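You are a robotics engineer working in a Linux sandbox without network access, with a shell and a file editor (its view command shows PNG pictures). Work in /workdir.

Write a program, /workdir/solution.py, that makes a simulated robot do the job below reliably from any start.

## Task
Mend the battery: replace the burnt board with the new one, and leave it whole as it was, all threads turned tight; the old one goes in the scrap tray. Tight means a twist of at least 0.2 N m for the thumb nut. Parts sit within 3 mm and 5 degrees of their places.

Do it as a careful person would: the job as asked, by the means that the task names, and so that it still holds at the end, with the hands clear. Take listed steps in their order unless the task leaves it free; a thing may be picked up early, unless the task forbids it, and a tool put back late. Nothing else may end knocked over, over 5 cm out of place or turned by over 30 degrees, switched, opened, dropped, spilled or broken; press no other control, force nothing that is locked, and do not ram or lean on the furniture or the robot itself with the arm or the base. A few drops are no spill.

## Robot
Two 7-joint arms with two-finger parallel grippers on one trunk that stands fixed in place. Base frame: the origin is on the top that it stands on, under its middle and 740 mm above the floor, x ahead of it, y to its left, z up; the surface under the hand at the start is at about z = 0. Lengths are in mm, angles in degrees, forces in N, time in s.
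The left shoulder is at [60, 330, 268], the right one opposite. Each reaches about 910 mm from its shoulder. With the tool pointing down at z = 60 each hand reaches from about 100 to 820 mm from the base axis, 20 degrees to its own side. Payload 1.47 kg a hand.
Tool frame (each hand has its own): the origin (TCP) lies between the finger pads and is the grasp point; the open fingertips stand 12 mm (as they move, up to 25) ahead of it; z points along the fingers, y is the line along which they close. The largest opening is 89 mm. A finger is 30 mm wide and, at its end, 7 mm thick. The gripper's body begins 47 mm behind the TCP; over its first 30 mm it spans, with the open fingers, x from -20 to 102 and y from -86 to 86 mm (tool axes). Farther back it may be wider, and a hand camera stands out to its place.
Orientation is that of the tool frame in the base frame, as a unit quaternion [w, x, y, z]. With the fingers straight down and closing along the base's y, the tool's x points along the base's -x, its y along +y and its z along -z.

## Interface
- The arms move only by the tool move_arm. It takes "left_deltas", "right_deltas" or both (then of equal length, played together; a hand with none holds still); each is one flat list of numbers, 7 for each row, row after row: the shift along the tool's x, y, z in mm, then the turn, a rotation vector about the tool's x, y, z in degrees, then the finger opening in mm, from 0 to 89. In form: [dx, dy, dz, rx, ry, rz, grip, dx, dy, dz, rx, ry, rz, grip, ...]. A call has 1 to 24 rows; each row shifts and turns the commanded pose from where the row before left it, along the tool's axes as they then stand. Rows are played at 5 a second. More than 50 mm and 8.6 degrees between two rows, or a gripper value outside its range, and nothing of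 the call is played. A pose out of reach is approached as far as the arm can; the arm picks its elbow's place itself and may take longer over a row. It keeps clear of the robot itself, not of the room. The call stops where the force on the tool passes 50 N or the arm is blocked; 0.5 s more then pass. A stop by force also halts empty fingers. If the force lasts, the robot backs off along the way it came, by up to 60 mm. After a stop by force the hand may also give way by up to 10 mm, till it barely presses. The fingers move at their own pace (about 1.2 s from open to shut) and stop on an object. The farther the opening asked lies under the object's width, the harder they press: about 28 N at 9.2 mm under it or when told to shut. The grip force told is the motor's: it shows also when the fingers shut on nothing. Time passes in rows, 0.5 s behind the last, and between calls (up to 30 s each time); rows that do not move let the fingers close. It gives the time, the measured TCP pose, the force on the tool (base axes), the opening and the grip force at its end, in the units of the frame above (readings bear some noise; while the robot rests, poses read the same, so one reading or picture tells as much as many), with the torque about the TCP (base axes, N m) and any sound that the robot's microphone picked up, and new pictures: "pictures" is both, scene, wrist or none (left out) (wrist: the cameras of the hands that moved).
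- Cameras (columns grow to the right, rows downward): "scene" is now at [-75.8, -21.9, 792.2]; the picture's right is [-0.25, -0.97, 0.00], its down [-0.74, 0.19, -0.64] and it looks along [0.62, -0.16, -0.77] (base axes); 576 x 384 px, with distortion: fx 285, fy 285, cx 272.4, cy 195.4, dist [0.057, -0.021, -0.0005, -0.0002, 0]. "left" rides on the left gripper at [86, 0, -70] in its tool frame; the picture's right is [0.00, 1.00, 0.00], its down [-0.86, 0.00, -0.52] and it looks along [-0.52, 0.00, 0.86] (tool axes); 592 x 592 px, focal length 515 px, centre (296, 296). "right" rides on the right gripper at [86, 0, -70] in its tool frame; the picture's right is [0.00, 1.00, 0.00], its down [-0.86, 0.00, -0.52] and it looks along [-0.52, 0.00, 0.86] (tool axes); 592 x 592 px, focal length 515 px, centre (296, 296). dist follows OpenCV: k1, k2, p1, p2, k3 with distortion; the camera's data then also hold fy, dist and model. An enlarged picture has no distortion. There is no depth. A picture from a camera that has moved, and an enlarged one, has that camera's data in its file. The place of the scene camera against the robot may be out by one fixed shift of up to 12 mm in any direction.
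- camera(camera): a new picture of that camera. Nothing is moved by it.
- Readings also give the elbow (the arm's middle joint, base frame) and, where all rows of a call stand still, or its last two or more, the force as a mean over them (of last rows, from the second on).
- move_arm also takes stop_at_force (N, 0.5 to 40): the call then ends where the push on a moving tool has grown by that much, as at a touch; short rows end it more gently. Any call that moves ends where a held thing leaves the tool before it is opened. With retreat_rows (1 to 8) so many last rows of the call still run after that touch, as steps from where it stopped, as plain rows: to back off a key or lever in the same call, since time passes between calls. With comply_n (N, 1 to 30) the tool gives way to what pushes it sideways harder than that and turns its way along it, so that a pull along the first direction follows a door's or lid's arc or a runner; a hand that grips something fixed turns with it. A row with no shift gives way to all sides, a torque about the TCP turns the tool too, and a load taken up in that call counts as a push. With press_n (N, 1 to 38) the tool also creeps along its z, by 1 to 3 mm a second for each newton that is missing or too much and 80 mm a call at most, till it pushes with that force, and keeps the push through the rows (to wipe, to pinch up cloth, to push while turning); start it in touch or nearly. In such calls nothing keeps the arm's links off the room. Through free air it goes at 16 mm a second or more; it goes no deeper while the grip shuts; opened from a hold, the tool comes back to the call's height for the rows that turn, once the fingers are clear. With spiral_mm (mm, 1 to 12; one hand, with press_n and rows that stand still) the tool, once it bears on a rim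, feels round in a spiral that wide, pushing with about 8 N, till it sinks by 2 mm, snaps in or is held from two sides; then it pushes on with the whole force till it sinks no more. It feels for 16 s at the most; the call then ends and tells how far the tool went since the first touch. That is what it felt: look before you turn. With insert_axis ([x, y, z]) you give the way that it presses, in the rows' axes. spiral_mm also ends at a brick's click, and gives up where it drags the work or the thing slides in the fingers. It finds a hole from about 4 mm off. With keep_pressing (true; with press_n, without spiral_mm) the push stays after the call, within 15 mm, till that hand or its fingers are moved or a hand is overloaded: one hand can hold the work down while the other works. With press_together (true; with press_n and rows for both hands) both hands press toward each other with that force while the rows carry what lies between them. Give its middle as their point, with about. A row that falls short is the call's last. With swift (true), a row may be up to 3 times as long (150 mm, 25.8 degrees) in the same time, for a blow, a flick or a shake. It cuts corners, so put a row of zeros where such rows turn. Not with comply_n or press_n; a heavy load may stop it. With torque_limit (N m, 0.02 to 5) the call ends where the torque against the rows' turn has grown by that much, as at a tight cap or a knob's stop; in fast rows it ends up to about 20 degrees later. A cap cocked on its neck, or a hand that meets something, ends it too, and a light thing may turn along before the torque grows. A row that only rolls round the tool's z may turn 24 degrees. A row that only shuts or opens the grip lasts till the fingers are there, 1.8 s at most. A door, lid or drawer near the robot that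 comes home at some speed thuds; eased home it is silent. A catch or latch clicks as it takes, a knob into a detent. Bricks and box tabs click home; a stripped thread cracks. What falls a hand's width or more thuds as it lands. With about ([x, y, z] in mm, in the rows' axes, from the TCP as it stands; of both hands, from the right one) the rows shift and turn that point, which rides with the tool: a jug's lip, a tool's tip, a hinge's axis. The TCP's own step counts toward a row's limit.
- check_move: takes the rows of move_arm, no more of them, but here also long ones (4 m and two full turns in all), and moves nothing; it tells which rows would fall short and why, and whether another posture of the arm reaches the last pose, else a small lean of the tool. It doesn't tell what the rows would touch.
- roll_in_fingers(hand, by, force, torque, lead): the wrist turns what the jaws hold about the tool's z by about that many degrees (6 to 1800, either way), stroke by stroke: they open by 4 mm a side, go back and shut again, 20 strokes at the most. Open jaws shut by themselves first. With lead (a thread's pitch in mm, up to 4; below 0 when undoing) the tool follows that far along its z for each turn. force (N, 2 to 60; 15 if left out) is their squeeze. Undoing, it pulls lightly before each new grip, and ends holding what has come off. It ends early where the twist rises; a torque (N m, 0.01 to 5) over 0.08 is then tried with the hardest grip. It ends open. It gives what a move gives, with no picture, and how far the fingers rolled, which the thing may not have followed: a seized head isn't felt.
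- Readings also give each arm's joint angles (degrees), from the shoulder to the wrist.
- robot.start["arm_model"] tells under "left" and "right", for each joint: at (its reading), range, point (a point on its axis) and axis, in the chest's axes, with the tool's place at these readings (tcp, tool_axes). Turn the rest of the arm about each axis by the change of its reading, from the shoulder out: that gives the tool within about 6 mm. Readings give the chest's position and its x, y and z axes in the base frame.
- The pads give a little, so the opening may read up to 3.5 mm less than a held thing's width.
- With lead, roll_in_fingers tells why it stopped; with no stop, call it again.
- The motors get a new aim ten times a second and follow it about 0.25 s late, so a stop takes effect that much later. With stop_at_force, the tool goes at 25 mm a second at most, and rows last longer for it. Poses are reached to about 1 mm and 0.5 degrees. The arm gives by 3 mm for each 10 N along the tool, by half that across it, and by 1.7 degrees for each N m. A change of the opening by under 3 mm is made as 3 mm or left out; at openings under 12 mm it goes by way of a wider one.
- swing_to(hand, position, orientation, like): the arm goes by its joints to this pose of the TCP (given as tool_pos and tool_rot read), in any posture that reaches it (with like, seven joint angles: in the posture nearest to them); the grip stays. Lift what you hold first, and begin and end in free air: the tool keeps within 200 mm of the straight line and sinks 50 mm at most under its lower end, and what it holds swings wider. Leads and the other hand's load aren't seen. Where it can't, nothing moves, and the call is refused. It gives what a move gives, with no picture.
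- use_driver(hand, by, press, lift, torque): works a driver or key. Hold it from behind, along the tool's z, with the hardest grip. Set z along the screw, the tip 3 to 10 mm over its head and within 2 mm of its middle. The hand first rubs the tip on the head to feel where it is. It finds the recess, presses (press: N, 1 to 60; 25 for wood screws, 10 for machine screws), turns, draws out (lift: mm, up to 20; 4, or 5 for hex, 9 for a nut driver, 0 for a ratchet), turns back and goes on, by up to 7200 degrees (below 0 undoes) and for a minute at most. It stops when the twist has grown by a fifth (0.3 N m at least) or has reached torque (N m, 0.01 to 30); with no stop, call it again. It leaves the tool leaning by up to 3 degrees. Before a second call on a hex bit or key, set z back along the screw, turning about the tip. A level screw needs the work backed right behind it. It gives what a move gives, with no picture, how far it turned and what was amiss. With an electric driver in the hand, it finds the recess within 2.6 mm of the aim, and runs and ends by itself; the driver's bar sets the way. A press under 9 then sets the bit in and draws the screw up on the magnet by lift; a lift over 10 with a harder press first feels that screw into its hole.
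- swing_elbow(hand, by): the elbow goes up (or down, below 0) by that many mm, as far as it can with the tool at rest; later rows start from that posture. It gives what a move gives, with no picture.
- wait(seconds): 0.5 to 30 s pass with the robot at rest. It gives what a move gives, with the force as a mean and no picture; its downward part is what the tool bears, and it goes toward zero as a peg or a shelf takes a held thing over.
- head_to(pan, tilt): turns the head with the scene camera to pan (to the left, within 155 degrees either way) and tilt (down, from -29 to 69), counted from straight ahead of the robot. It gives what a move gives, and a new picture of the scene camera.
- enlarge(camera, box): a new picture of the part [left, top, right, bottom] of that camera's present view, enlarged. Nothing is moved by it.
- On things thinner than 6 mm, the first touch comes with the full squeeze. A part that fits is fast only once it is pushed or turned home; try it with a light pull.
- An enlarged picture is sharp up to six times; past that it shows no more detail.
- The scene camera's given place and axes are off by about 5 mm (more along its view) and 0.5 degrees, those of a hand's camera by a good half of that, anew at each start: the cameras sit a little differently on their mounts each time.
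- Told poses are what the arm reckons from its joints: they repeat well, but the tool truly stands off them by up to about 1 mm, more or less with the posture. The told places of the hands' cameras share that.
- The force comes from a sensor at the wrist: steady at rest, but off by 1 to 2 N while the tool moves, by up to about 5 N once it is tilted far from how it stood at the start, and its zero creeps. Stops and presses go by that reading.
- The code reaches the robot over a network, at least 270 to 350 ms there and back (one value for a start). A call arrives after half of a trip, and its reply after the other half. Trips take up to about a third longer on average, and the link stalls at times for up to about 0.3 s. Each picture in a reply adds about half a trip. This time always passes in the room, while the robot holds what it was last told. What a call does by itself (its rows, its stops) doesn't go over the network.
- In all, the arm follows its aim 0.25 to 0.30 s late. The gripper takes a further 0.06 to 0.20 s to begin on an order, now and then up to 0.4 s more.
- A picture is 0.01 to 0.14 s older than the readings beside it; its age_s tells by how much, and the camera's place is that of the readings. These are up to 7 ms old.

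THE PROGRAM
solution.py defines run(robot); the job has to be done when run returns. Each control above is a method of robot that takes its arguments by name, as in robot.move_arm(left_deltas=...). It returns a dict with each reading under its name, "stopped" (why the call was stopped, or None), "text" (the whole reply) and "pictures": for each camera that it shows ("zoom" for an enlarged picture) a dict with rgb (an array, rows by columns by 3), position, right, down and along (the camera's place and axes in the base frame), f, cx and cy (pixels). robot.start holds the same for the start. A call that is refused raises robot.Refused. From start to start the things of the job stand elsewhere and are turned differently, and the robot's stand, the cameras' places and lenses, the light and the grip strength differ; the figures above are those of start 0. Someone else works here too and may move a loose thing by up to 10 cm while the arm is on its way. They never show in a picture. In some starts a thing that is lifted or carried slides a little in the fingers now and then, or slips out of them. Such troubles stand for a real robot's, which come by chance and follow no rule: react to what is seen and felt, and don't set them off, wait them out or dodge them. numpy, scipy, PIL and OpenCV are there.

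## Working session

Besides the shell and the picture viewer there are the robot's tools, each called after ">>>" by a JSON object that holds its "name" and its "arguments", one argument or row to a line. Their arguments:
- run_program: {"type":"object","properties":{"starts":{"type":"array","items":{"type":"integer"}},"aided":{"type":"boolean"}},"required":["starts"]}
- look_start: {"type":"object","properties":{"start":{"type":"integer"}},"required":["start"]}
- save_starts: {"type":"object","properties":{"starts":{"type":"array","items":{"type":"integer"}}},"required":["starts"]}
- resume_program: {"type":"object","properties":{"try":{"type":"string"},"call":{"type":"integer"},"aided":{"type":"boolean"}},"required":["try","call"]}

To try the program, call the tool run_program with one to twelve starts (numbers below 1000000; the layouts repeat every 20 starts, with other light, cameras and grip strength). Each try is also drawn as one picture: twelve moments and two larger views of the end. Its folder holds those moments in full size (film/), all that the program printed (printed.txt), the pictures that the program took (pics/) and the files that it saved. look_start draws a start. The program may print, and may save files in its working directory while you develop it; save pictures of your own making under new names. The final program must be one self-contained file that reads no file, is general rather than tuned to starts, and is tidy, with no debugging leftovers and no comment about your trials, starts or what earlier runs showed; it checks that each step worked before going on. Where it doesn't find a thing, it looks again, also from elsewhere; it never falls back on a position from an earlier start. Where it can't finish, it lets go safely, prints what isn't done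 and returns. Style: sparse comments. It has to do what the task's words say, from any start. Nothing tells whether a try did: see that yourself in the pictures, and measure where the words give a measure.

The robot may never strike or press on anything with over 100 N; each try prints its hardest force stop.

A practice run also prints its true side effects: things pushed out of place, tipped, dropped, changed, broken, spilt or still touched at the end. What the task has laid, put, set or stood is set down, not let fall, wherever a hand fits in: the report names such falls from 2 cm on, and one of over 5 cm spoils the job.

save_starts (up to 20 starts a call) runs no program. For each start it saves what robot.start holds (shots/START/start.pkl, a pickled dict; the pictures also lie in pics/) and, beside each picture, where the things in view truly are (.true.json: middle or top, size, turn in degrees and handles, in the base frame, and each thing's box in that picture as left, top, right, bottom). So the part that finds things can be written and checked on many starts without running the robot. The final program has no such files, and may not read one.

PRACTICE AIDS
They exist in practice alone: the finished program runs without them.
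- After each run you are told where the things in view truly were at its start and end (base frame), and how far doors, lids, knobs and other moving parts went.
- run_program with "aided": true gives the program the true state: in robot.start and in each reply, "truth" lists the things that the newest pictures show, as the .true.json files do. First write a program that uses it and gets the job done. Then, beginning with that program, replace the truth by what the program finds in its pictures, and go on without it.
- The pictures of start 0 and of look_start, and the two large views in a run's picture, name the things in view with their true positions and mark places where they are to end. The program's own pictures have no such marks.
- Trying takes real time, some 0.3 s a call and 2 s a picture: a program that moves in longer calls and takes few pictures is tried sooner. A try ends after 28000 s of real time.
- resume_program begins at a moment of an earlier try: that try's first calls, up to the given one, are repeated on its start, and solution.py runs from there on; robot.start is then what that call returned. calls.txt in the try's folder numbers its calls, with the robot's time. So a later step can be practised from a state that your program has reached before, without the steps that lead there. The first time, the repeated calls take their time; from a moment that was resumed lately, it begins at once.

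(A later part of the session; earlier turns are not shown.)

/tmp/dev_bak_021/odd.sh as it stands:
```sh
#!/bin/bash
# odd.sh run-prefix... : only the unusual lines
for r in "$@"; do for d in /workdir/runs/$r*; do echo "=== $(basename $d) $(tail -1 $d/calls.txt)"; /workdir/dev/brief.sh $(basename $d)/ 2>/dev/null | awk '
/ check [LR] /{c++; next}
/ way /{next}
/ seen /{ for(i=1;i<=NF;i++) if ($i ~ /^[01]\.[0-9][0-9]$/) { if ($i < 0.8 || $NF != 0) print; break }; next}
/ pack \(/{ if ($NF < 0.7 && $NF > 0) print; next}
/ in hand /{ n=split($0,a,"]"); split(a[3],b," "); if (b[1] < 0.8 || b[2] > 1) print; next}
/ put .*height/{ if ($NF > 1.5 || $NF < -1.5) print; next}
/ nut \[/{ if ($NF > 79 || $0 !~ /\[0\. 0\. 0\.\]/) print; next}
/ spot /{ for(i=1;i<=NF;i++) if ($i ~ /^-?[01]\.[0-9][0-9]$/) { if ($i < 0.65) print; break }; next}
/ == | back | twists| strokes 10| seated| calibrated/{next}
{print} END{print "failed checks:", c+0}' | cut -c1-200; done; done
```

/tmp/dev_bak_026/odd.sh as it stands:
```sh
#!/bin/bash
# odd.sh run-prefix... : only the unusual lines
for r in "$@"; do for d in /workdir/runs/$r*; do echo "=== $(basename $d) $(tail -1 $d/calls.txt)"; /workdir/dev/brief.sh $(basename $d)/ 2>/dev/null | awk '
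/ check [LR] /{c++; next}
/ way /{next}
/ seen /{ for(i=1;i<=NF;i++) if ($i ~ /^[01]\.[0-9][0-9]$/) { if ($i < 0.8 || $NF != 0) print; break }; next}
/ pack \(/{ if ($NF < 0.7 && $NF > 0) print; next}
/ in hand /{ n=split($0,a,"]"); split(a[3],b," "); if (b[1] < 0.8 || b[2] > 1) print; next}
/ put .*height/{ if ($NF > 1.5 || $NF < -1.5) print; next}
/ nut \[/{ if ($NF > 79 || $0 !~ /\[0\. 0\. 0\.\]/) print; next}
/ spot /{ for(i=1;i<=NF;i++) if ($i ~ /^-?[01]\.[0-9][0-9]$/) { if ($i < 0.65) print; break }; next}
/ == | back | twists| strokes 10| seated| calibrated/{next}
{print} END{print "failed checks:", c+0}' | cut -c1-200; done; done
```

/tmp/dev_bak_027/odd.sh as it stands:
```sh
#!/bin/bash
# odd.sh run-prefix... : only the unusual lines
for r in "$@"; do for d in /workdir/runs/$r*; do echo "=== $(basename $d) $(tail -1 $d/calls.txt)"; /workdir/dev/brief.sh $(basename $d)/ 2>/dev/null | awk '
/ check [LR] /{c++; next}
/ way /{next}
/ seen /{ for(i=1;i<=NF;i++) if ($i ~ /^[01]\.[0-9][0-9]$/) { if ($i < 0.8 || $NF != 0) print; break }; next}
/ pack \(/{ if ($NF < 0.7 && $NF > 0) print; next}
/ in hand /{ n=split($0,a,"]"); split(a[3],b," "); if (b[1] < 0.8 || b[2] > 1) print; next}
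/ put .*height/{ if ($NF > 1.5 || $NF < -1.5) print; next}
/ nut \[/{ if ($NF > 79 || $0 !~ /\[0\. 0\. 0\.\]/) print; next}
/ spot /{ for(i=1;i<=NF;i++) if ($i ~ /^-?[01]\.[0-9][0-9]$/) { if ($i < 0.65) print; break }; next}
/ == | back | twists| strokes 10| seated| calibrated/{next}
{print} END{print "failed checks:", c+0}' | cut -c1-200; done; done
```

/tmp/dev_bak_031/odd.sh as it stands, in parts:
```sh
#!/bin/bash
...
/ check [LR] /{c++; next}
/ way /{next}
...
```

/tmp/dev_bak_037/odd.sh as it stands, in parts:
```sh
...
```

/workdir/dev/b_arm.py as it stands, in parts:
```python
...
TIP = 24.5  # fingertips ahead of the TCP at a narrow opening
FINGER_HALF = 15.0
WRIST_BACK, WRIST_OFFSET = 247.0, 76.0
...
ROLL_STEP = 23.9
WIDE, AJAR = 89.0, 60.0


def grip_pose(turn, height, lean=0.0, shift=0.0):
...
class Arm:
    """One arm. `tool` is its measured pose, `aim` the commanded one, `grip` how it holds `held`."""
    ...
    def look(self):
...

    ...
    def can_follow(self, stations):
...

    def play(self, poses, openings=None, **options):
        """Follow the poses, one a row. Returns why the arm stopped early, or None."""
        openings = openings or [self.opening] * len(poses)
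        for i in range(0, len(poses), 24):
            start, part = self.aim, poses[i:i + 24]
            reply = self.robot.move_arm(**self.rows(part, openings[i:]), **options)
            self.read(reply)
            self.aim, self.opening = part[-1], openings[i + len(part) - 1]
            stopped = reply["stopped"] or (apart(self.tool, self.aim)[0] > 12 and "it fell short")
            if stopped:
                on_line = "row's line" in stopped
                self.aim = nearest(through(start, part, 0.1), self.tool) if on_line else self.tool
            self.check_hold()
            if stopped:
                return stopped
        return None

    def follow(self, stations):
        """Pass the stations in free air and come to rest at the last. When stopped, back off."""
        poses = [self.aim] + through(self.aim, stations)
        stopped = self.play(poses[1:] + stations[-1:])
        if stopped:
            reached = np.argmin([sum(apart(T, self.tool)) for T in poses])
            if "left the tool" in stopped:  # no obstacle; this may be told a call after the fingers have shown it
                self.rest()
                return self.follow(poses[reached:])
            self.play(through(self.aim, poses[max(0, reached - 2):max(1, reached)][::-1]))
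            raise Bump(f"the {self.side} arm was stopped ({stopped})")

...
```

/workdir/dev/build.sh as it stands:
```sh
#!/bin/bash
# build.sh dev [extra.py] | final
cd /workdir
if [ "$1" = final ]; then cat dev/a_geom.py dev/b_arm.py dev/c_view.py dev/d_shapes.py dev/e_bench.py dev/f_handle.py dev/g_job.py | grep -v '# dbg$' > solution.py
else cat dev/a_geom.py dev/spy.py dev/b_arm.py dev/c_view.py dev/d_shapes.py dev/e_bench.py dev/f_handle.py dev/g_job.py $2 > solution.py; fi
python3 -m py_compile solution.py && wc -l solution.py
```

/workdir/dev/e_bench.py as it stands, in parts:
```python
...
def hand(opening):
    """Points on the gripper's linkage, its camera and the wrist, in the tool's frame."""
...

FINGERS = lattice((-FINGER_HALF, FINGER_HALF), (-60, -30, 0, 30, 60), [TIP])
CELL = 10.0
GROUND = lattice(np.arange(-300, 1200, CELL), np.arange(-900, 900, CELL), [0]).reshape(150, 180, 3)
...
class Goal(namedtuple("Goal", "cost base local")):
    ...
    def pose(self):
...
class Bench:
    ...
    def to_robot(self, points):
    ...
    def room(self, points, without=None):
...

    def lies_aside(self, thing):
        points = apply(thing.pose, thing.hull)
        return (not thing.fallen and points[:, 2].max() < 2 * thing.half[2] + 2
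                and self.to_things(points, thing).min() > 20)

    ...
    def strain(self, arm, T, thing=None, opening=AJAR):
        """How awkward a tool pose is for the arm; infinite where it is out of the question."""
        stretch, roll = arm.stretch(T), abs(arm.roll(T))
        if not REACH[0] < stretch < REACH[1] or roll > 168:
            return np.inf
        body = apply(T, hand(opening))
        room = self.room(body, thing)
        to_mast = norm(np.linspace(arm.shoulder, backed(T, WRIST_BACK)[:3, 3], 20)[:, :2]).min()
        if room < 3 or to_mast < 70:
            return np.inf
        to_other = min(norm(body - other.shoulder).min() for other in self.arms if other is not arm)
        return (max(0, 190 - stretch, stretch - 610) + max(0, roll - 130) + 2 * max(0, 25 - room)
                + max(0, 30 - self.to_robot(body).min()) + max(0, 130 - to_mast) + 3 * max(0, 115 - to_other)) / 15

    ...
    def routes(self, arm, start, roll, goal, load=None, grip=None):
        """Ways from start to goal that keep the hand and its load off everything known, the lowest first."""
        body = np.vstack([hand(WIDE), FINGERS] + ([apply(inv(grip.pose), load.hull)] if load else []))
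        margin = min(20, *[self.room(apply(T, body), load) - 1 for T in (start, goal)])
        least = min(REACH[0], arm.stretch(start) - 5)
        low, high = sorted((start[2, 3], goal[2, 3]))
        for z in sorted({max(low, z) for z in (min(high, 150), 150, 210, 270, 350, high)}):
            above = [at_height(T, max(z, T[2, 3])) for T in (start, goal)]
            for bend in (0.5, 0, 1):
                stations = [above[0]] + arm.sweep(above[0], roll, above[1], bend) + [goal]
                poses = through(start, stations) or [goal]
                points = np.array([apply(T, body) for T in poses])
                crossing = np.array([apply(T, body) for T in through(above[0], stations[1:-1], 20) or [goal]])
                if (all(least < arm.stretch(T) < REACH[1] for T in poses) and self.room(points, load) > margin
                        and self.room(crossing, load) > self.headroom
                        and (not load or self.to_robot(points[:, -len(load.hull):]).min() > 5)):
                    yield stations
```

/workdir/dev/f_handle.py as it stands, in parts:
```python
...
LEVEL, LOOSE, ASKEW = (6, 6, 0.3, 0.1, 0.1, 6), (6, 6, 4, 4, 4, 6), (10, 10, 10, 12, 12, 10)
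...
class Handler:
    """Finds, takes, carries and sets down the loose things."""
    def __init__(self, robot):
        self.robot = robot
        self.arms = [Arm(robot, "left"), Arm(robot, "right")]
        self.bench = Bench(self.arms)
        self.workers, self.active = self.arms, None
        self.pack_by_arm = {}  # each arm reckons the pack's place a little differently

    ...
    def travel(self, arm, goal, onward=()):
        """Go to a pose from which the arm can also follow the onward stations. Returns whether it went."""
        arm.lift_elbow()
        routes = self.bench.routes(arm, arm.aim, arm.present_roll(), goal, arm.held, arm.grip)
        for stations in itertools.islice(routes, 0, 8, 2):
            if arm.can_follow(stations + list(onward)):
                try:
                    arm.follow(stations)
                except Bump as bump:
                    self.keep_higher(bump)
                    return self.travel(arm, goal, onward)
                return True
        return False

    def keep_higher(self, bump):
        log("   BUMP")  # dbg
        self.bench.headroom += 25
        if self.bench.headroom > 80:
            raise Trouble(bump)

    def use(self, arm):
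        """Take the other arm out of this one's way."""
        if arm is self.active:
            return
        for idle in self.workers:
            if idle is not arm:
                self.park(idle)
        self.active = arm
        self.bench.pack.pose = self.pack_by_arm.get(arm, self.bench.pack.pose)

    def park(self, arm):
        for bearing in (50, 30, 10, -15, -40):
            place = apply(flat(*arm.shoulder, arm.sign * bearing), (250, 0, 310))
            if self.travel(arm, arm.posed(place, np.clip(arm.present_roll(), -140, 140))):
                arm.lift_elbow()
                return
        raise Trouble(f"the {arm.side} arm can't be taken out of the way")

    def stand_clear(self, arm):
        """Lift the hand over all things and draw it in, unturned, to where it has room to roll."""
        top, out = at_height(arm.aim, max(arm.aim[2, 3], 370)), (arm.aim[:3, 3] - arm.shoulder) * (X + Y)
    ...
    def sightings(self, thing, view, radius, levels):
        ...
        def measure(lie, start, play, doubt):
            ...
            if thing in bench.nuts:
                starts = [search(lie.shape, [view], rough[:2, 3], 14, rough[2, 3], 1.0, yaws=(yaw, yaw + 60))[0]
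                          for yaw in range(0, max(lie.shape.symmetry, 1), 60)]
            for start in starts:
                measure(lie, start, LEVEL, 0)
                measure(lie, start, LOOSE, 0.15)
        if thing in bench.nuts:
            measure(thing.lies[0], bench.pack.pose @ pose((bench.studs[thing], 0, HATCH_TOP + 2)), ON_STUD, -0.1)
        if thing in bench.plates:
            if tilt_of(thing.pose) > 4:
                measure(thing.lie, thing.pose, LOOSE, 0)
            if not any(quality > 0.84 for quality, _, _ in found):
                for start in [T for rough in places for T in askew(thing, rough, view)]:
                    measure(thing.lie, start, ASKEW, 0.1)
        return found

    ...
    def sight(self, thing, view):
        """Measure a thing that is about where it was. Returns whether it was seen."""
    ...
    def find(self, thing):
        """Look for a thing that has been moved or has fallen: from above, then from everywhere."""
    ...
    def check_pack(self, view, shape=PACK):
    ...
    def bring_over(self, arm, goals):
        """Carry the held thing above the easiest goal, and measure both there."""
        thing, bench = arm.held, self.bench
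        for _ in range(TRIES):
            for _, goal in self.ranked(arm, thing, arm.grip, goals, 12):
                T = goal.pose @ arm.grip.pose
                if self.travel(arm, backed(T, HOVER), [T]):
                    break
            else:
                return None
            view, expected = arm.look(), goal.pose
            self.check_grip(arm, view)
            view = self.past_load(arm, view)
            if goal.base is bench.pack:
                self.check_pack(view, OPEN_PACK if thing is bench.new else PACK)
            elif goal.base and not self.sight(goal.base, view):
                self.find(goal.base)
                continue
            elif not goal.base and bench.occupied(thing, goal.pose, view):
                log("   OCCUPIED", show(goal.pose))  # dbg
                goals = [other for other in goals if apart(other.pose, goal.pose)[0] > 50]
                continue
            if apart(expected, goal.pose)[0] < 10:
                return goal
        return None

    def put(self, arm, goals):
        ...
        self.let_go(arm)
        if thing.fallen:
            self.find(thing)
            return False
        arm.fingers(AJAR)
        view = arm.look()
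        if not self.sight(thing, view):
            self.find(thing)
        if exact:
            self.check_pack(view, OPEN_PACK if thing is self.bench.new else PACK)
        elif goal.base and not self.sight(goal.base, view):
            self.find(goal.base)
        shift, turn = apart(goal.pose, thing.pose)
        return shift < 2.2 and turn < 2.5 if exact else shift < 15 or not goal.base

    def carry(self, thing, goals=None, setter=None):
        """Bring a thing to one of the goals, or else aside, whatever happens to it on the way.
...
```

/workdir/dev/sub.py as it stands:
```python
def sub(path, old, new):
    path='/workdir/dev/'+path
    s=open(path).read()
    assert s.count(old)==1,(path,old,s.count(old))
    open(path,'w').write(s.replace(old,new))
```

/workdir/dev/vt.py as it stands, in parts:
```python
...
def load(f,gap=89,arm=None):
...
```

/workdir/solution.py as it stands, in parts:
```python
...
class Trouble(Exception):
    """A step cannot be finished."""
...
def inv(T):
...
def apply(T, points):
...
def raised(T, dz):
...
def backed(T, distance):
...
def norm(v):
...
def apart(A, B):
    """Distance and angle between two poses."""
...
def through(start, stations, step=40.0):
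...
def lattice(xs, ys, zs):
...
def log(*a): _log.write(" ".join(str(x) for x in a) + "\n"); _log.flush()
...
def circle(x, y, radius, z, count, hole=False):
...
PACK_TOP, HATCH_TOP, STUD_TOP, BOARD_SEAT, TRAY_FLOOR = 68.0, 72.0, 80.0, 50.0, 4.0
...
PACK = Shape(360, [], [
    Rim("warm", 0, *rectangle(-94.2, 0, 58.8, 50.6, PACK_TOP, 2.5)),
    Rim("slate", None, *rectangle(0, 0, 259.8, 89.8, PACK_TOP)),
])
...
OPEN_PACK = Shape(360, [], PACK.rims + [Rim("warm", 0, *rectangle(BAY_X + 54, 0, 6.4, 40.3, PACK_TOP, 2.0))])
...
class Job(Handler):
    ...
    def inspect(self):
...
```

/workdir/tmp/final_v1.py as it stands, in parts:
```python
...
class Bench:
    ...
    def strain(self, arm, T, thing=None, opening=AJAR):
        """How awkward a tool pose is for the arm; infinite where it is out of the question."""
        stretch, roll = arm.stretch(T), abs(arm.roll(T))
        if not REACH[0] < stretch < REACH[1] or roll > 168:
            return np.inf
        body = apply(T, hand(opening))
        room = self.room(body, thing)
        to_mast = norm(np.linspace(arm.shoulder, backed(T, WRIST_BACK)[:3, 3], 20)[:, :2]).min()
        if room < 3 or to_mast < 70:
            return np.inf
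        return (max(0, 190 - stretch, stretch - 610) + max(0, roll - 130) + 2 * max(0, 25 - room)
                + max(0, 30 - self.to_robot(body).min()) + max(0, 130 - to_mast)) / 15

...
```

```bash
cd /workdir; grep -ac "out of reach, approached" runs/03[4-9]*/log.txt 2>/dev/null | grep -v ':0'; cd dev; sed -n '/def routes/,/margin = /p' e_bench.py; cat > _w.py <<'EOF'
from sub import sub
sub('e_bench.py', '''        to_other = min(norm(body - other.shoulder).min() for other in self.arms if other is not arm)
''', '')
sub('e_bench.py', ''' + max(0, 130 - to_mast) + 3 * max(0, 115 - to_other)) / 15''', ''' + max(0, 130 - to_mast)) / 15''')
sub('e_bench.py', '''        body = np.vstack([hand(WIDE), FINGERS] + ([apply(inv(grip.pose), load.hull)] if load else []))
''', '''        body = laden_hand(load, grip)
''')
sub('e_bench.py', '''FINGERS = lattice((-FINGER_HALF, FINGER_HALF), (-60, -30, 0, 30, 60), [TIP])
''', '''def laden_hand(load, grip):
    fingers = lattice((-FINGER_HALF, FINGER_HALF), (-60, -30, 0, 30, 60), [TIP])
    return np.vstack([hand(WIDE), fingers] + ([apply(inv(grip.pose), load.hull)] if load else []))


''')
sub('e_bench.py', '''    def lies_aside(self, thing):
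''', '''    def in_tray(self, thing):
        points = apply(inv(self.tray.pose) @ thing.pose, thing.hull)
        return (abs(points) < (*self.tray.half[:2], TRAY_FLOOR + 2 * thing.half[2] + 4)).all()

    def lies_aside(self, thing):
''')
sub('b_arm.py', '''            stopped = reply["stopped"] or (apart(self.tool, self.aim)[0] > 12 and "it fell short")
            if stopped:
                on_line = "row's line" in stopped
''', '''            stopped = reply["stopped"] or (apart(self.tool, self.aim)[0] > 12 and FELL_SHORT)
            if stopped or "out of reach" in reply["text"]:
                on_line = stopped and "row's line" in stopped
''')
sub('b_arm.py', '''            self.play(through(self.aim, poses[max(0, reached - 2):max(1, reached)][::-1]))
''', '''            if stopped != FELL_SHORT:
                self.play(through(self.aim, poses[max(0, reached - 2):max(1, reached)][::-1]))
''')
sub('b_arm.py', '''When stopped, back off."""''', '''Back off from what it meets."""''')
sub('b_arm.py', '''WIDE, AJAR = 89.0, 60.0
''', '''WIDE, AJAR = 89.0, 60.0
FELL_SHORT = "it fell short"
''')
sub('f_handle.py', '''                return True
        return False

    def keep_higher(self, bump):
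        log("   BUMP")  # dbg
        self.bench.headroom += 25
        if self.bench.headroom > 80:
            raise Trouble(bump)
''', '''                return True
        return self.sidestep(arm) and self.travel(arm, goal, onward)

    def keep_higher(self, bump):
        log("   BUMP")  # dbg
        self.bumps += 1
        self.bench.headroom = min(60, self.bench.headroom + 25)
        if self.bumps > 5:
            raise Trouble(bump)

    def step(self, arm, T, onward):
        """Go straight to a pose close by, if there is room and a way on from it. Returns whether it went."""
        body = apply(T, laden_hand(arm.held, arm.grip))
        free = (np.isfinite(self.bench.strain(arm, T, arm.held)) and self.bench.room(body, arm.held) > 3
                and arm.can_follow([T, onward]))
        if free:
            arm.follow([T])
        return free

    def sidestep(self, arm):
        """Get out from under a part of the robot that bars the way up. Returns whether it had to, and did."""
        rise = 160 - arm.aim[2, 3]
        if rise < 10 or arm.can_follow([raised(arm.aim, rise / 2), raised(arm.aim, rise)]):
            return False
        log("   SIDESTEP")  # dbg
        places = [pose(shift) @ arm.aim for shift in circle(0, 0, 40, 0, 8)[0]]
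        places.sort(key=lambda T: -self.bench.to_robot(backed(T, WRIST_BACK)[:3, 3]))
        return any(self.step(arm, T, raised(T, rise)) for T in places)
''')
sub('f_handle.py', '''        self.workers, self.active = self.arms, None
''', '''        self.workers, self.active, self.bumps = self.arms, None, 0
''')
sub('f_handle.py', '''            view, expected = arm.look(), goal.pose
''', '''            if goal.base is bench.tray:  # a step back brings the tray's near end into the picture
                self.step(arm, arm.aim @ pose(35 * X), raised(T, 30))
            view, expected = arm.look(), goal.pose
''')
sub('f_handle.py', '''        if thing in bench.plates:
            if tilt_of''', '''        if thing is bench.tray:  # unless its ends show, it is where it was
            measure(thing.lie, thing.pose, LEVEL, -0.02)
        if thing in bench.plates:
            if tilt_of''')
sub('f_handle.py', '''        if exact:
            self.check_pack(view, OPEN_PACK if thing is self.bench.new else PACK)
        elif goal.base and not self.sight(goal.base, view):
            self.find(goal.base)
        shift, turn = apart(goal.pose, thing.pose)
        return shift < 2.2 and turn < 2.5 if exact else shift < 15 or not goal.base
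''', '''        if exact:
            self.check_pack(view, OPEN_PACK if thing is self.bench.new else PACK)
            shift, turn = apart(goal.pose, thing.pose)
            return shift < 2.2 and turn < 2.5
        if goal.base and not self.sight(goal.base, view):
            self.find(goal.base)
        return not goal.base or self.bench.in_tray(thing)
''')
EOF
python3 _w.py; rm _w.py; cd ..; dev/build.sh dev; grep -n FINGERS solution.py
cat > dev/x_norecheck.py <<'EOF'

_course = Handler.course
def _take(self, thing, goals, _orig=Handler.take):
    cf = Arm.can_follow
    def fake(arm, stations):
        import inspect
        return True if inspect.stack()[1].function == "take" else cf(arm, stations)
    Arm.can_follow = fake
    try: return _orig(self, thing, goals)
    finally: Arm.can_follow = cf
Handler.take = _take
EOF
dev/build.sh dev dev/x_norecheck.py
```

```text
runs/034_start220/log.txt:2
runs/034_start221/log.txt:4
runs/034_start222/log.txt:4
runs/034_start224/log.txt:4
runs/034_start229/log.txt:1
runs/034_start230/log.txt:1
runs/034_start233/log.txt:4
runs/034_start234/log.txt:9
runs/034_start235/log.txt:9
runs/034_start237/log.txt:24
runs/034_start238/log.txt:6
runs/034_start239/log.txt:2
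runs/036_start303/log.txt:9
runs/036_start308/log.txt:4
runs/038_start402/log.txt:5
runs/038_start409/log.txt:9
runs/038_start417/log.txt:6
runs/039_start301/log.txt:5
runs/039_start302/log.txt:4
runs/039_start307/log.txt:5
runs/039_start310/log.txt:1
runs/039_start313/log.txt:6
runs/039_start314/log.txt:5
runs/039_start315/log.txt:8
runs/039_start318/log.txt:5
runs/039_start322/log.txt:2
runs/039_start332/log.txt:4
runs/039_start334/log.txt:9
runs/039_start402/log.txt:2
    def routes(self, arm, start, roll, goal, load=None, grip=None):
        """Ways from start to goal that keep the hand and its load off everything known, the lowest first."""
        body = np.vstack([hand(WIDE), FINGERS] + ([apply(inv(grip.pose), load.hull)] if load else []))
        margin = min(20, *[self.room(apply(T, body), load) - 1 for T in (start, goal)])
1763 solution.py
965:IN_FINGERS = (4, 1, 3, 1, 5, 1)  # along and about the axes of the tool
1187:            found.append(fit(shape, [view], start, IN_FINGERS, (16, 10, 6, 4, 3)))
1774 solution.py
```

```bash
cd /workdir; grep -ah "out of reach, approached" runs/039*/log.txt runs/034_start237/log.txt | sed -E 's/ q\[[^]]*\]//; s/ F\[[^]]*\]//; s/(left|right) hand out of reach, approached as far as the arm can//' | cut -c1-260 | shuf -n 30 --random-source=solution.py; grep -ah "out of reach, approached" runs/03[4-9]*/log.txt | grep -ao "(row [0-9]*: [a-z0-9' ]*" | sed -E 's/row [0-9]+//' | sort | uniq -c
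```

```text
#35 swing R {'by': 300} t58 n0 g p[242.0,-227.8,179.3] yaw134.4 tilt0.1 Mz0.00 gap88.7/0 : row 1
#37 swing R {'by': 300} t62 n0 g p[220.6,-520.9,578.6] yaw55.0 tilt0.2 Mz0.01 gap88.8/0 : row 1
#31 swing L {'by': 300} t56 n0 g p[259.9,198.2,180.1] yaw1.7 tilt0.2 Mz0.00 gap88.8/0 : row 1
#240 swing L {'by': 300} t480 n0 g p[219.5,520.1,576.5] yaw24.6 tilt0.3 Mz-0.01 gap60.0/0 : row 1
#71 swing R {'by': 300} t164 n0 g p[258.8,100.0,153.4] yaw-174.8 tilt0.1 Mz-0.01 gap25.3/28 : row 1
#222 swing L {'by': 300} t442 n0 g p[220.0,519.8,578.9] yaw28.7 tilt0.1 Mz0.00 gap60.1/0 : row 1
#38 swing R {'by': 300} t66 n0 g p[260.3,-30.9,179.2] yaw-48.9 tilt0.1 Mz0.01 gap88.8/0 : row 1
#39 swing R {'by': 300} t67 n0 g p[261.1,-129.7,180.2] yaw-59.8 tilt0.1 Mz0.00 gap88.7/0 : row 1
#240 swing L {'by': 300} t492 n0 g p[219.8,522.1,575.2] yaw16.0 tilt0.4 Mz0.00 gap60.5/0 : row 1
#5 swing L {'by': 300} t13 n0 g p[406.6,220.8,296.5] yaw-180.0 tilt0.2 Mz0.01 gap88.8/0 : row 1
#177 swing L {'by': 300} t381 n0 g p[261.2,-164.2,138.2] yaw-90.4 tilt35.2 Mz0.00 gap18.0/28 : row 1
#316 swing R {'by': 300} t543 n0 g p[258.4,-169.0,147.3] yaw-89.8 tilt0.3 Mz0.00 gap60.1/0 : row 1
#134 swing R {'by': 300} t318 n0 g p[219.9,-521.6,578.2] yaw-114.9 tilt0.2 Mz0.00 gap59.7/0 : row 1
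#134 swing R {'by': 300} t301 n0 g p[221.0,-522.2,577.1] yaw-119.6 tilt0.3 Mz0.01 gap59.6/0 : row 1
#38 swing R {'by': 300} t67 n0 g p[259.8,-129.6,179.9] yaw-60.2 tilt0.3 Mz0.00 gap88.8/0 : row 1
#278 swing R {'by': 300} t539 n0 g p[260.2,-119.9,168.0] yaw89.8 tilt0.8 Mz0.01 gap60.3/0 : row 1
#247 swing L {'by': 300} t416 n0 g p[261.0,-164.3,138.2] yaw-90.2 tilt35.1 Mz0.02 gap18.0/28 : row 1
#207 swing L {'by': 300} t396 n0 g p[261.0,-164.3,138.2] yaw-90.2 tilt35.1 Mz0.01 gap18.0/27 : row 1
#217 swing L {'by': 300} t401 n0 g p[261.0,-164.3,138.2] yaw-90.2 tilt35.1 Mz0.01 gap18.0/28 : row 1
#264 swing L {'by': 300} t448 n0 g p[224.6,528.4,570.1] yaw-30.4 tilt0.7 Mz0.00 gap60.1/0 : row 1
#4 swing R {'by': 300} t11 n0 g p[220.7,-521.2,577.9] yaw90.2 tilt0.1 Mz-0.01 gap88.7/0 : row 1
#443 swing R {'by': 300} t844 n0 g p[259.3,-41.7,169.2] yaw10.9 tilt0.3 Mz0.00 gap36.3/0 : row 1
#184 swing L {'by': 300} t407 n0 g p[222.5,519.4,577.0] yaw39.6 tilt0.5 Mz0.00 gap60.0/0 : row 1
#396 swing R {'by': 300} t804 n0 g p[259.9,-141.1,169.1] yaw71.0 tilt0.1 Mz0.01 gap35.7/0 : row 1
#2 swing R {'by': 300} t6 n0 g p[379.0,-265.2,296.1] yaw180.0 tilt0.0 Mz0.00 gap88.7/0 : row 1
#237 swing L {'by': 300} t410 n0 g p[261.0,-164.3,138.2] yaw-90.2 tilt35.1 Mz0.03 gap18.0/28 : row 1
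#227 swing L {'by': 300} t406 n0 g p[261.0,-164.3,138.2] yaw-90.2 tilt35.1 Mz0.01 gap18.0/28 : row 1
#4 swing R {'by': 300} t10 n0 g p[220.7,-521.9,577.8] yaw90.0 tilt0.0 Mz0.01 gap88.8/0 : row 1
#32 swing R {'by': 300} t60 n0 g p[260.2,-51.6,179.5] yaw89.4 tilt0.0 Mz-0.01 gap88.7/0 : row 1
#140 swing R {'by': 300} t322 n0 g p[278.5,-80.1,95.7] yaw-0.2 tilt1.0 Mz0.00 gap60.0/0 : row 1
      4 (: the arm would meet the other arm
```

>>> {"name": "run_program", "arguments": {
  "starts": [402,332,307,301,314,300],
  "aided": true
}}

```text
start 402: the program ran to its end; ended at 772 s after 362 calls; force stops 0; side effects: none; picture: runs/040_start402/film.png
truly, at the start (base frame, mm): new board middle [170.0, 247.0, 8.0], turned 87.0 degrees; service hatch middle [260.0, -70.0, 79.0], turned -90.0 degrees; thumb nut middle [260.0, 0.0, 79.0], turned -90.0 degrees; thumb nut middle [260.0, -140.0, 79.0], turned -90.0 degrees; scrap top [327.0, -346.0, 4.0], turned -123.0 degrees; leaflet middle [555.0, -210.0, 133.0], turned -84.0 degrees; scrap tray middle [327.0, -346.0, 15.0], turned -123.0 degrees; scooter pack middle [260.0, -40.0, 44.0], turned -90.0 degrees
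truly, at the end (base frame, mm): service hatch middle [261.0, -69.0, 78.0], turned -90.0 degrees; thumb nut middle [260.0, 0.0, 79.0], turned -71.0 degrees; thumb nut middle [261.0, -140.0, 79.0], turned -76.0 degrees; burnt board middle [328.0, -347.0, 12.0], turned 57.0 degrees; scrap top [327.0, -346.0, 4.0], turned -123.0 degrees; scooter pack middle [260.0, -40.0, 44.0], turned -90.0 degrees; leaflet middle [555.0, -210.0, 133.0], turned -84.0 degrees; scrap tray middle [327.0, -346.0, 15.0], turned -123.0 degrees
The new board is in, the pack is closed with both nuts tight, and the burnt board is in the tray.

start 332: the program ran to its end; ended at 880 s after 427 calls; force stops 0; side effects: none; picture: runs/040_start332/film.png
truly, at the start (base frame, mm): new board middle [49.0, 136.0, 8.0], turned -108.0 degrees; service hatch middle [260.0, -70.0, 79.0], turned -90.0 degrees; thumb nut middle [260.0, 0.0, 79.0], turned -90.0 degrees; thumb nut middle [260.0, -140.0, 79.0], turned -90.0 degrees; scrap top [204.0, -313.0, 4.0], turned -110.0 degrees; leaflet middle [532.0, -201.0, 133.0], turned -85.0 degrees; scooter pack middle [260.0, -40.0, 44.0], turned -90.0 degrees
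truly, at the end (base frame, mm): service hatch middle [260.0, -71.0, 78.0], turned -90.0 degrees; thumb nut middle [259.0, -1.0, 79.0], turned -64.0 degrees; thumb nut middle [259.0, -141.0, 79.0], turned -131.0 degrees; burnt board middle [204.0, -312.0, 12.0], turned -110.0 degrees; scrap top [204.0, -313.0, 4.0], turned -110.0 degrees; scooter pack middle [259.0, -41.0, 44.0], turned -90.0 degrees; leaflet middle [532.0, -201.0, 133.0], turned -85.0 degrees; scrap tray middle [204.0, -313.0, 15.0], turned -110.0 degrees
The new board is in, the pack is closed with both nuts tight, and the burnt board is in the tray.

start 307: the program ran to its end; ended at 1000 s after 586 calls; force stops 0; side effects: none; picture: runs/040_start307/film.png
truly, at the start (base frame, mm): new board middle [197.0, 135.0, 8.0], turned 133.0 degrees; service hatch middle [260.0, -120.0, 79.0], turned -90.0 degrees; thumb nut middle [260.0, -50.0, 79.0], turned -90.0 degrees; thumb nut middle [260.0, -190.0, 79.0], turned -90.0 degrees; leaflet middle [509.0, -139.0, 133.0], turned -82.0 degrees; scrap tray middle [214.0, -356.0, 15.0], turned -96.0 degrees; scooter pack middle [260.0, -90.0, 44.0], turned -90.0 degrees
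truly, at the end (base frame, mm): service hatch middle [261.0, -119.0, 78.0], turned -90.0 degrees; thumb nut middle [260.0, -50.0, 79.0], turned -82.0 degrees; thumb nut middle [260.0, -190.0, 79.0], turned -70.0 degrees; burnt board middle [215.0, -341.0, 12.0], turned -97.0 degrees; scrap top [214.0, -356.0, 4.0], turned -96.0 degrees; scooter pack middle [260.0, -90.0, 44.0], turned -90.0 degrees; leaflet middle [509.0, -139.0, 133.0], turned -82.0 degrees; scrap tray middle [214.0, -356.0, 15.0], turned -96.0 degrees
The new board is in, the pack is closed with both nuts tight, and the burnt board is in the tray.

start 301: the program ran to its end; ended at 804 s after 413 calls; force stops 0; side effects: none; picture: runs/040_start301/film.png
truly, at the start (base frame, mm): new board middle [249.0, 224.0, 8.0], turned -23.0 degrees; service hatch middle [160.0, -20.0, 79.0], turned -90.0 degrees; thumb nut middle [160.0, 50.0, 79.0], turned -90.0 degrees; thumb nut middle [160.0, -90.0, 79.0], turned -90.0 degrees; scrap top [226.0, -312.0, 4.0], turned -69.0 degrees; leaflet middle [458.0, 0.0, 133.0], turned -83.0 degrees; scrap tray middle [226.0, -312.0, 15.0], turned -69.0 degrees; scooter pack middle [160.0, 10.0, 44.0], turned -90.0 degrees
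truly, at the end (base frame, mm): service hatch middle [159.0, -20.0, 78.0], turned -90.0 degrees; thumb nut middle [160.0, 51.0, 79.0], turned -77.0 degrees; thumb nut middle [160.0, -89.0, 79.0], turned -80.0 degrees; burnt board middle [226.0, -313.0, 12.0], turned -69.0 degrees; scrap top [226.0, -312.0, 4.0], turned -69.0 degrees; scooter pack middle [160.0, 11.0, 44.0], turned -90.0 degrees; leaflet middle [458.0, 0.0, 133.0], turned -83.0 degrees; scrap tray middle [226.0, -312.0, 15.0], turned -69.0 degrees
The new board is in, the pack is closed with both nuts tight, and the burnt board is in the tray.

start 314: the program ran to its end; ended at 851 s after 397 calls; force stops 0; side effects: none; picture: runs/040_start314/film.png
truly, at the start (base frame, mm): new board middle [186.0, 286.0, 8.0], turned 72.0 degrees; service hatch middle [260.0, 30.0, 79.0], turned -90.0 degrees; thumb nut middle [260.0, 100.0, 79.0], turned -90.0 degrees; thumb nut middle [260.0, -40.0, 79.0], turned -90.0 degrees; scrap top [250.0, -250.0, 4.0], turned -82.0 degrees; leaflet middle [515.0, -17.0, 133.0], turned -105.0 degrees; scooter pack middle [260.0, 60.0, 44.0], turned -90.0 degrees; scrap tray middle [250.0, -250.0, 15.0], turned -82.0 degrees
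truly, at the end (base frame, mm): service hatch middle [260.0, 30.0, 78.0], turned -90.0 degrees; thumb nut middle [259.0, 99.0, 79.0], turned -14.0 degrees; thumb nut middle [259.0, -41.0, 79.0], turned -36.0 degrees; burnt board middle [252.0, -258.0, 12.0], turned -81.0 degrees; scrap top [250.0, -250.0, 4.0], turned -82.0 degrees; scooter pack middle [259.0, 59.0, 44.0], turned -90.0 degrees; leaflet middle [515.0, -17.0, 133.0], turned -105.0 degrees; scrap tray middle [250.0, -250.0, 15.0], turned -82.0 degrees
The new board is in, the pack is closed with both nuts tight, and the burnt board is in the tray.

start 300: the program ran to its end; ended at 742 s after 366 calls; force stops 0; side effects: none; picture: runs/040_start300/film.png
truly, at the start (base frame, mm): new board middle [386.0, -210.0, 8.0], turned 16.0 degrees; service hatch middle [570.0, -40.0, 79.0], turned 0.0 degrees; thumb nut middle [500.0, -40.0, 79.0], turned 0.0 degrees; thumb nut middle [640.0, -40.0, 79.0], turned 0.0 degrees; scrap top [873.0, -109.0, 4.0], turned 27.0 degrees; scooter pack middle [540.0, -40.0, 44.0], turned 0.0 degrees; leaflet middle [661.0, 206.0, 133.0], turned -16.0 degrees
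truly, at the end (base frame, mm): service hatch middle [570.0, -40.0, 78.0], turned 0.0 degrees; thumb nut middle [499.0, -40.0, 79.0], turned 14.0 degrees; thumb nut middle [639.0, -40.0, 79.0], turned 25.0 degrees; burnt board middle [873.0, -108.0, 12.0], turned 27.0 degrees; scrap top [873.0, -109.0, 4.0], turned 27.0 degrees; scooter pack middle [539.0, -40.0, 44.0], turned 0.0 degrees; leaflet middle [661.0, 206.0, 133.0], turned -16.0 degrees; scrap tray middle [873.0, -109.0, 15.0], turned 27.0 degrees
The new board is in, the pack is closed with both nuts tight, and the burnt board is in the tray.
```

```bash
cd /workdir; dev/odd.sh 040 | cut -c1-170; grep -a "seen scrap" runs/040*/log.txt | cut -c1-110; grep -a "way new" runs/040_start402/log.txt runs/040_start314/log.txt | cut -c1-150
```

```text
=== 040_start300 366 741.6 s move_arm
#109 in hand thumb nut [ 0.69 -0.01 7.86] [ 0.24 0.24 -0. ] 0.97 3 (619.6 -161.6 66.5|-89.8 0.2)
#114 put thumb nut [0. 0. 0.] height 5.77
#154 in hand burnt board [ 0.25 -1.01 0.78] [-0.23 -0.72 -0.12] 0.82 6 (855.4 -120.6 81.8|22.7 0.7)
#200 MISSING hatch
#275 turns 6.06
#313 in hand thumb nut [-1.05 0.27 -0.82] [ 0.4 -0.9 0. ] 0.79 6 (640.4 -39.9 147.8|-123.3 1.0)
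#342 turns 6.01
#364 closed 0.89
failed checks: 0
=== 040_start301 413 803.5 s move_arm
#192 BUMP
#197 SIDESTEP
#323 turns 6.07
#389 turns 5.99
#411 closed 0.97
failed checks: 25
=== 040_start307 586 1000.0 s move_arm
#1 spot scrap tray 0.15 (724.0 240.0 0.0|7.6 0.0)
#16 spot scrap tray 0.64 (212.0 -344.0 0.0|84.0 0.0)
#254 MISSING thumb nut
#337 in hand thumb nut [-0.89 0.16 0.26] [-0.21 6.4 0.01] 0.35 6 (376.0 160.9 64.7|179.9 6.2)
#392 turns 6.05
#479 in hand thumb nut [-0.33 -0.12 -0.5 ] [-0.38 -0.47 -0. ] 0.79 6 (261.1 -191.1 147.0|51.4 0.7)
#510 turns 6.00
#584 closed 0.89
failed checks: 64
=== 040_start314 397 850.4 s move_arm
#121 in hand thumb nut [-0.82 0.74 0.52] [ 0.25 0.39 -0. ] 0.81 6 (279.5 278.8 70.6|90.4 0.5)
#210 seen new board 0.63 (258.3 29.8 50.0|-90.1 0.0) 0
#290 turns 7.21
#373 turns 6.01
#395 closed 0.96
failed checks: 4
=== 040_start332 427 880.0 s move_arm
#4 spot scrap tray 0.64 (196.0 -320.0 0.0|68.8 0.0)
#92 in hand thumb nut [-0.62 0.32 -0.38] [-0.13 0.2 0. ] 0.79 6 (379.0 80.0 70.1|0.2 0.3)
#131 move_ R t302 n2 g13.0 p[258.7,-141.3,155.4] yaw163.6 tilt0.1 q[-66,73,120,155,-55,87,-71] F[-0.4,0.2,-0.3] Mz0.00 gap13.3/0 stopped in row 2 (right hand): the held t
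#136 seen thumb nut 0.87 (286.0 -182.2 -0.0|114.5 0.0) 2
#139 MISSING thumb nut
#144 seen thumb nut 0.86 (276.0 -179.6 -0.0|118.6 0.0) 2
#147 MISSING thumb nut
#152 seen thumb nut 0.83 (277.9 -179.6 -0.0|111.9 0.0) 2
#156 seen thumb nut 0.28 (309.7 -172.8 -0.0|179.9 0.0) 2
#156 MISSING thumb nut
#164 seen thumb nut 0.79 (258.7 -166.8 76.2|52.4 16.3) 0
#251 put new board [0. 0. 0.] height 6.90
#334 turns 6.02
#402 turns 6.01
#425 closed 0.97
failed checks: 0
=== 040_start402 362 771.7 s move_arm
#181 BUMP
#186 SIDESTEP
#215 in hand hatch [ 0.12 -0.66 0.37] [-0.05 0.01 0.03] 0.76 6 (261.2 -70.4 138.2|-90.1 0.3)
#270 turns 6.03
#338 turns 6.00
#360 closed 0.93
failed checks: 9
runs/040_start300/log.txt:   seen scrap tray 0.98 (873.9 -109.4 0.6|26.6 0.0) 0
runs/040_start300/log.txt:   seen scrap tray 1.00 (873.7 -109.2 0.7|26.6 0.1) 0
runs/040_start301/log.txt:   seen scrap tray 0.89 (225.8 -312.7 0.6|111.3 0.0) 0
runs/040_start301/log.txt:   seen scrap tray 0.95 (226.3 -312.4 1.0|111.3 0.1) 0
runs/040_start301/log.txt:   seen scrap tray 1.00 (225.7 -311.3 1.1|111.2 0.0) 0
runs/040_start307/log.txt:   seen scrap tray 0.96 (216.5 -341.4 0.3|83.9 0.0) 0
runs/040_start307/log.txt:   seen scrap tray 0.90 (215.1 -355.9 0.4|83.9 0.1) 0
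runs/040_start314/log.txt:   seen scrap tray 0.83 (252.0 -257.4 0.3|98.5 0.0) 0
runs/040_start314/log.txt:   seen scrap tray 1.02 (250.6 -249.1 0.2|98.5 0.0) 0
runs/040_start332/log.txt:   seen scrap tray 0.99 (204.0 -313.8 0.2|69.7 0.0) 0
runs/040_start332/log.txt:   seen scrap tray 1.00 (203.9 -313.5 0.4|69.7 0.1) 0
runs/040_start402/log.txt:   seen scrap tray 0.99 (327.8 -347.2 0.0|56.6 0.0) 0
runs/040_start402/log.txt:   seen scrap tray 1.02 (327.7 -346.7 0.2|56.6 0.0) 0
runs/040_start402/log.txt:   way new board right 2.3 grip -90/0 (261.0 -71.3 50.0|-90.1 0.0) rolls 79 -128 stretch 518 258 z 148
runs/040_start402/log.txt:   way new board right 2.4 grip 0/0 (261.0 -71.3 50.0|-90.1 0.0) rolls -11 142 stretch 518 258 z 148
runs/040_start402/log.txt:   way new board right 2.4 grip 0/0 (261.0 -71.3 50.0|-90.1 0.0) rolls -7 142 stretch 511 258 z 148
runs/040_start314/log.txt:   way new board right 5.2 grip -90/0 (259.9 30.2 50.0|-89.9 0.0) rolls 100 -119 stretch 546 341 z 148
runs/040_start314/log.txt:   way new board right 5.7 grip -90/-15 (258.8 29.3 50.0|-89.9 0.0) rolls 93 -112 stretch 539 310 z 149
runs/040_start314/log.txt:   way new board right 5.7 grip -90/-15 (258.8 29.3 50.0|-89.9 0.0) rolls 91 -112 stretch 547 310 z 149
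```

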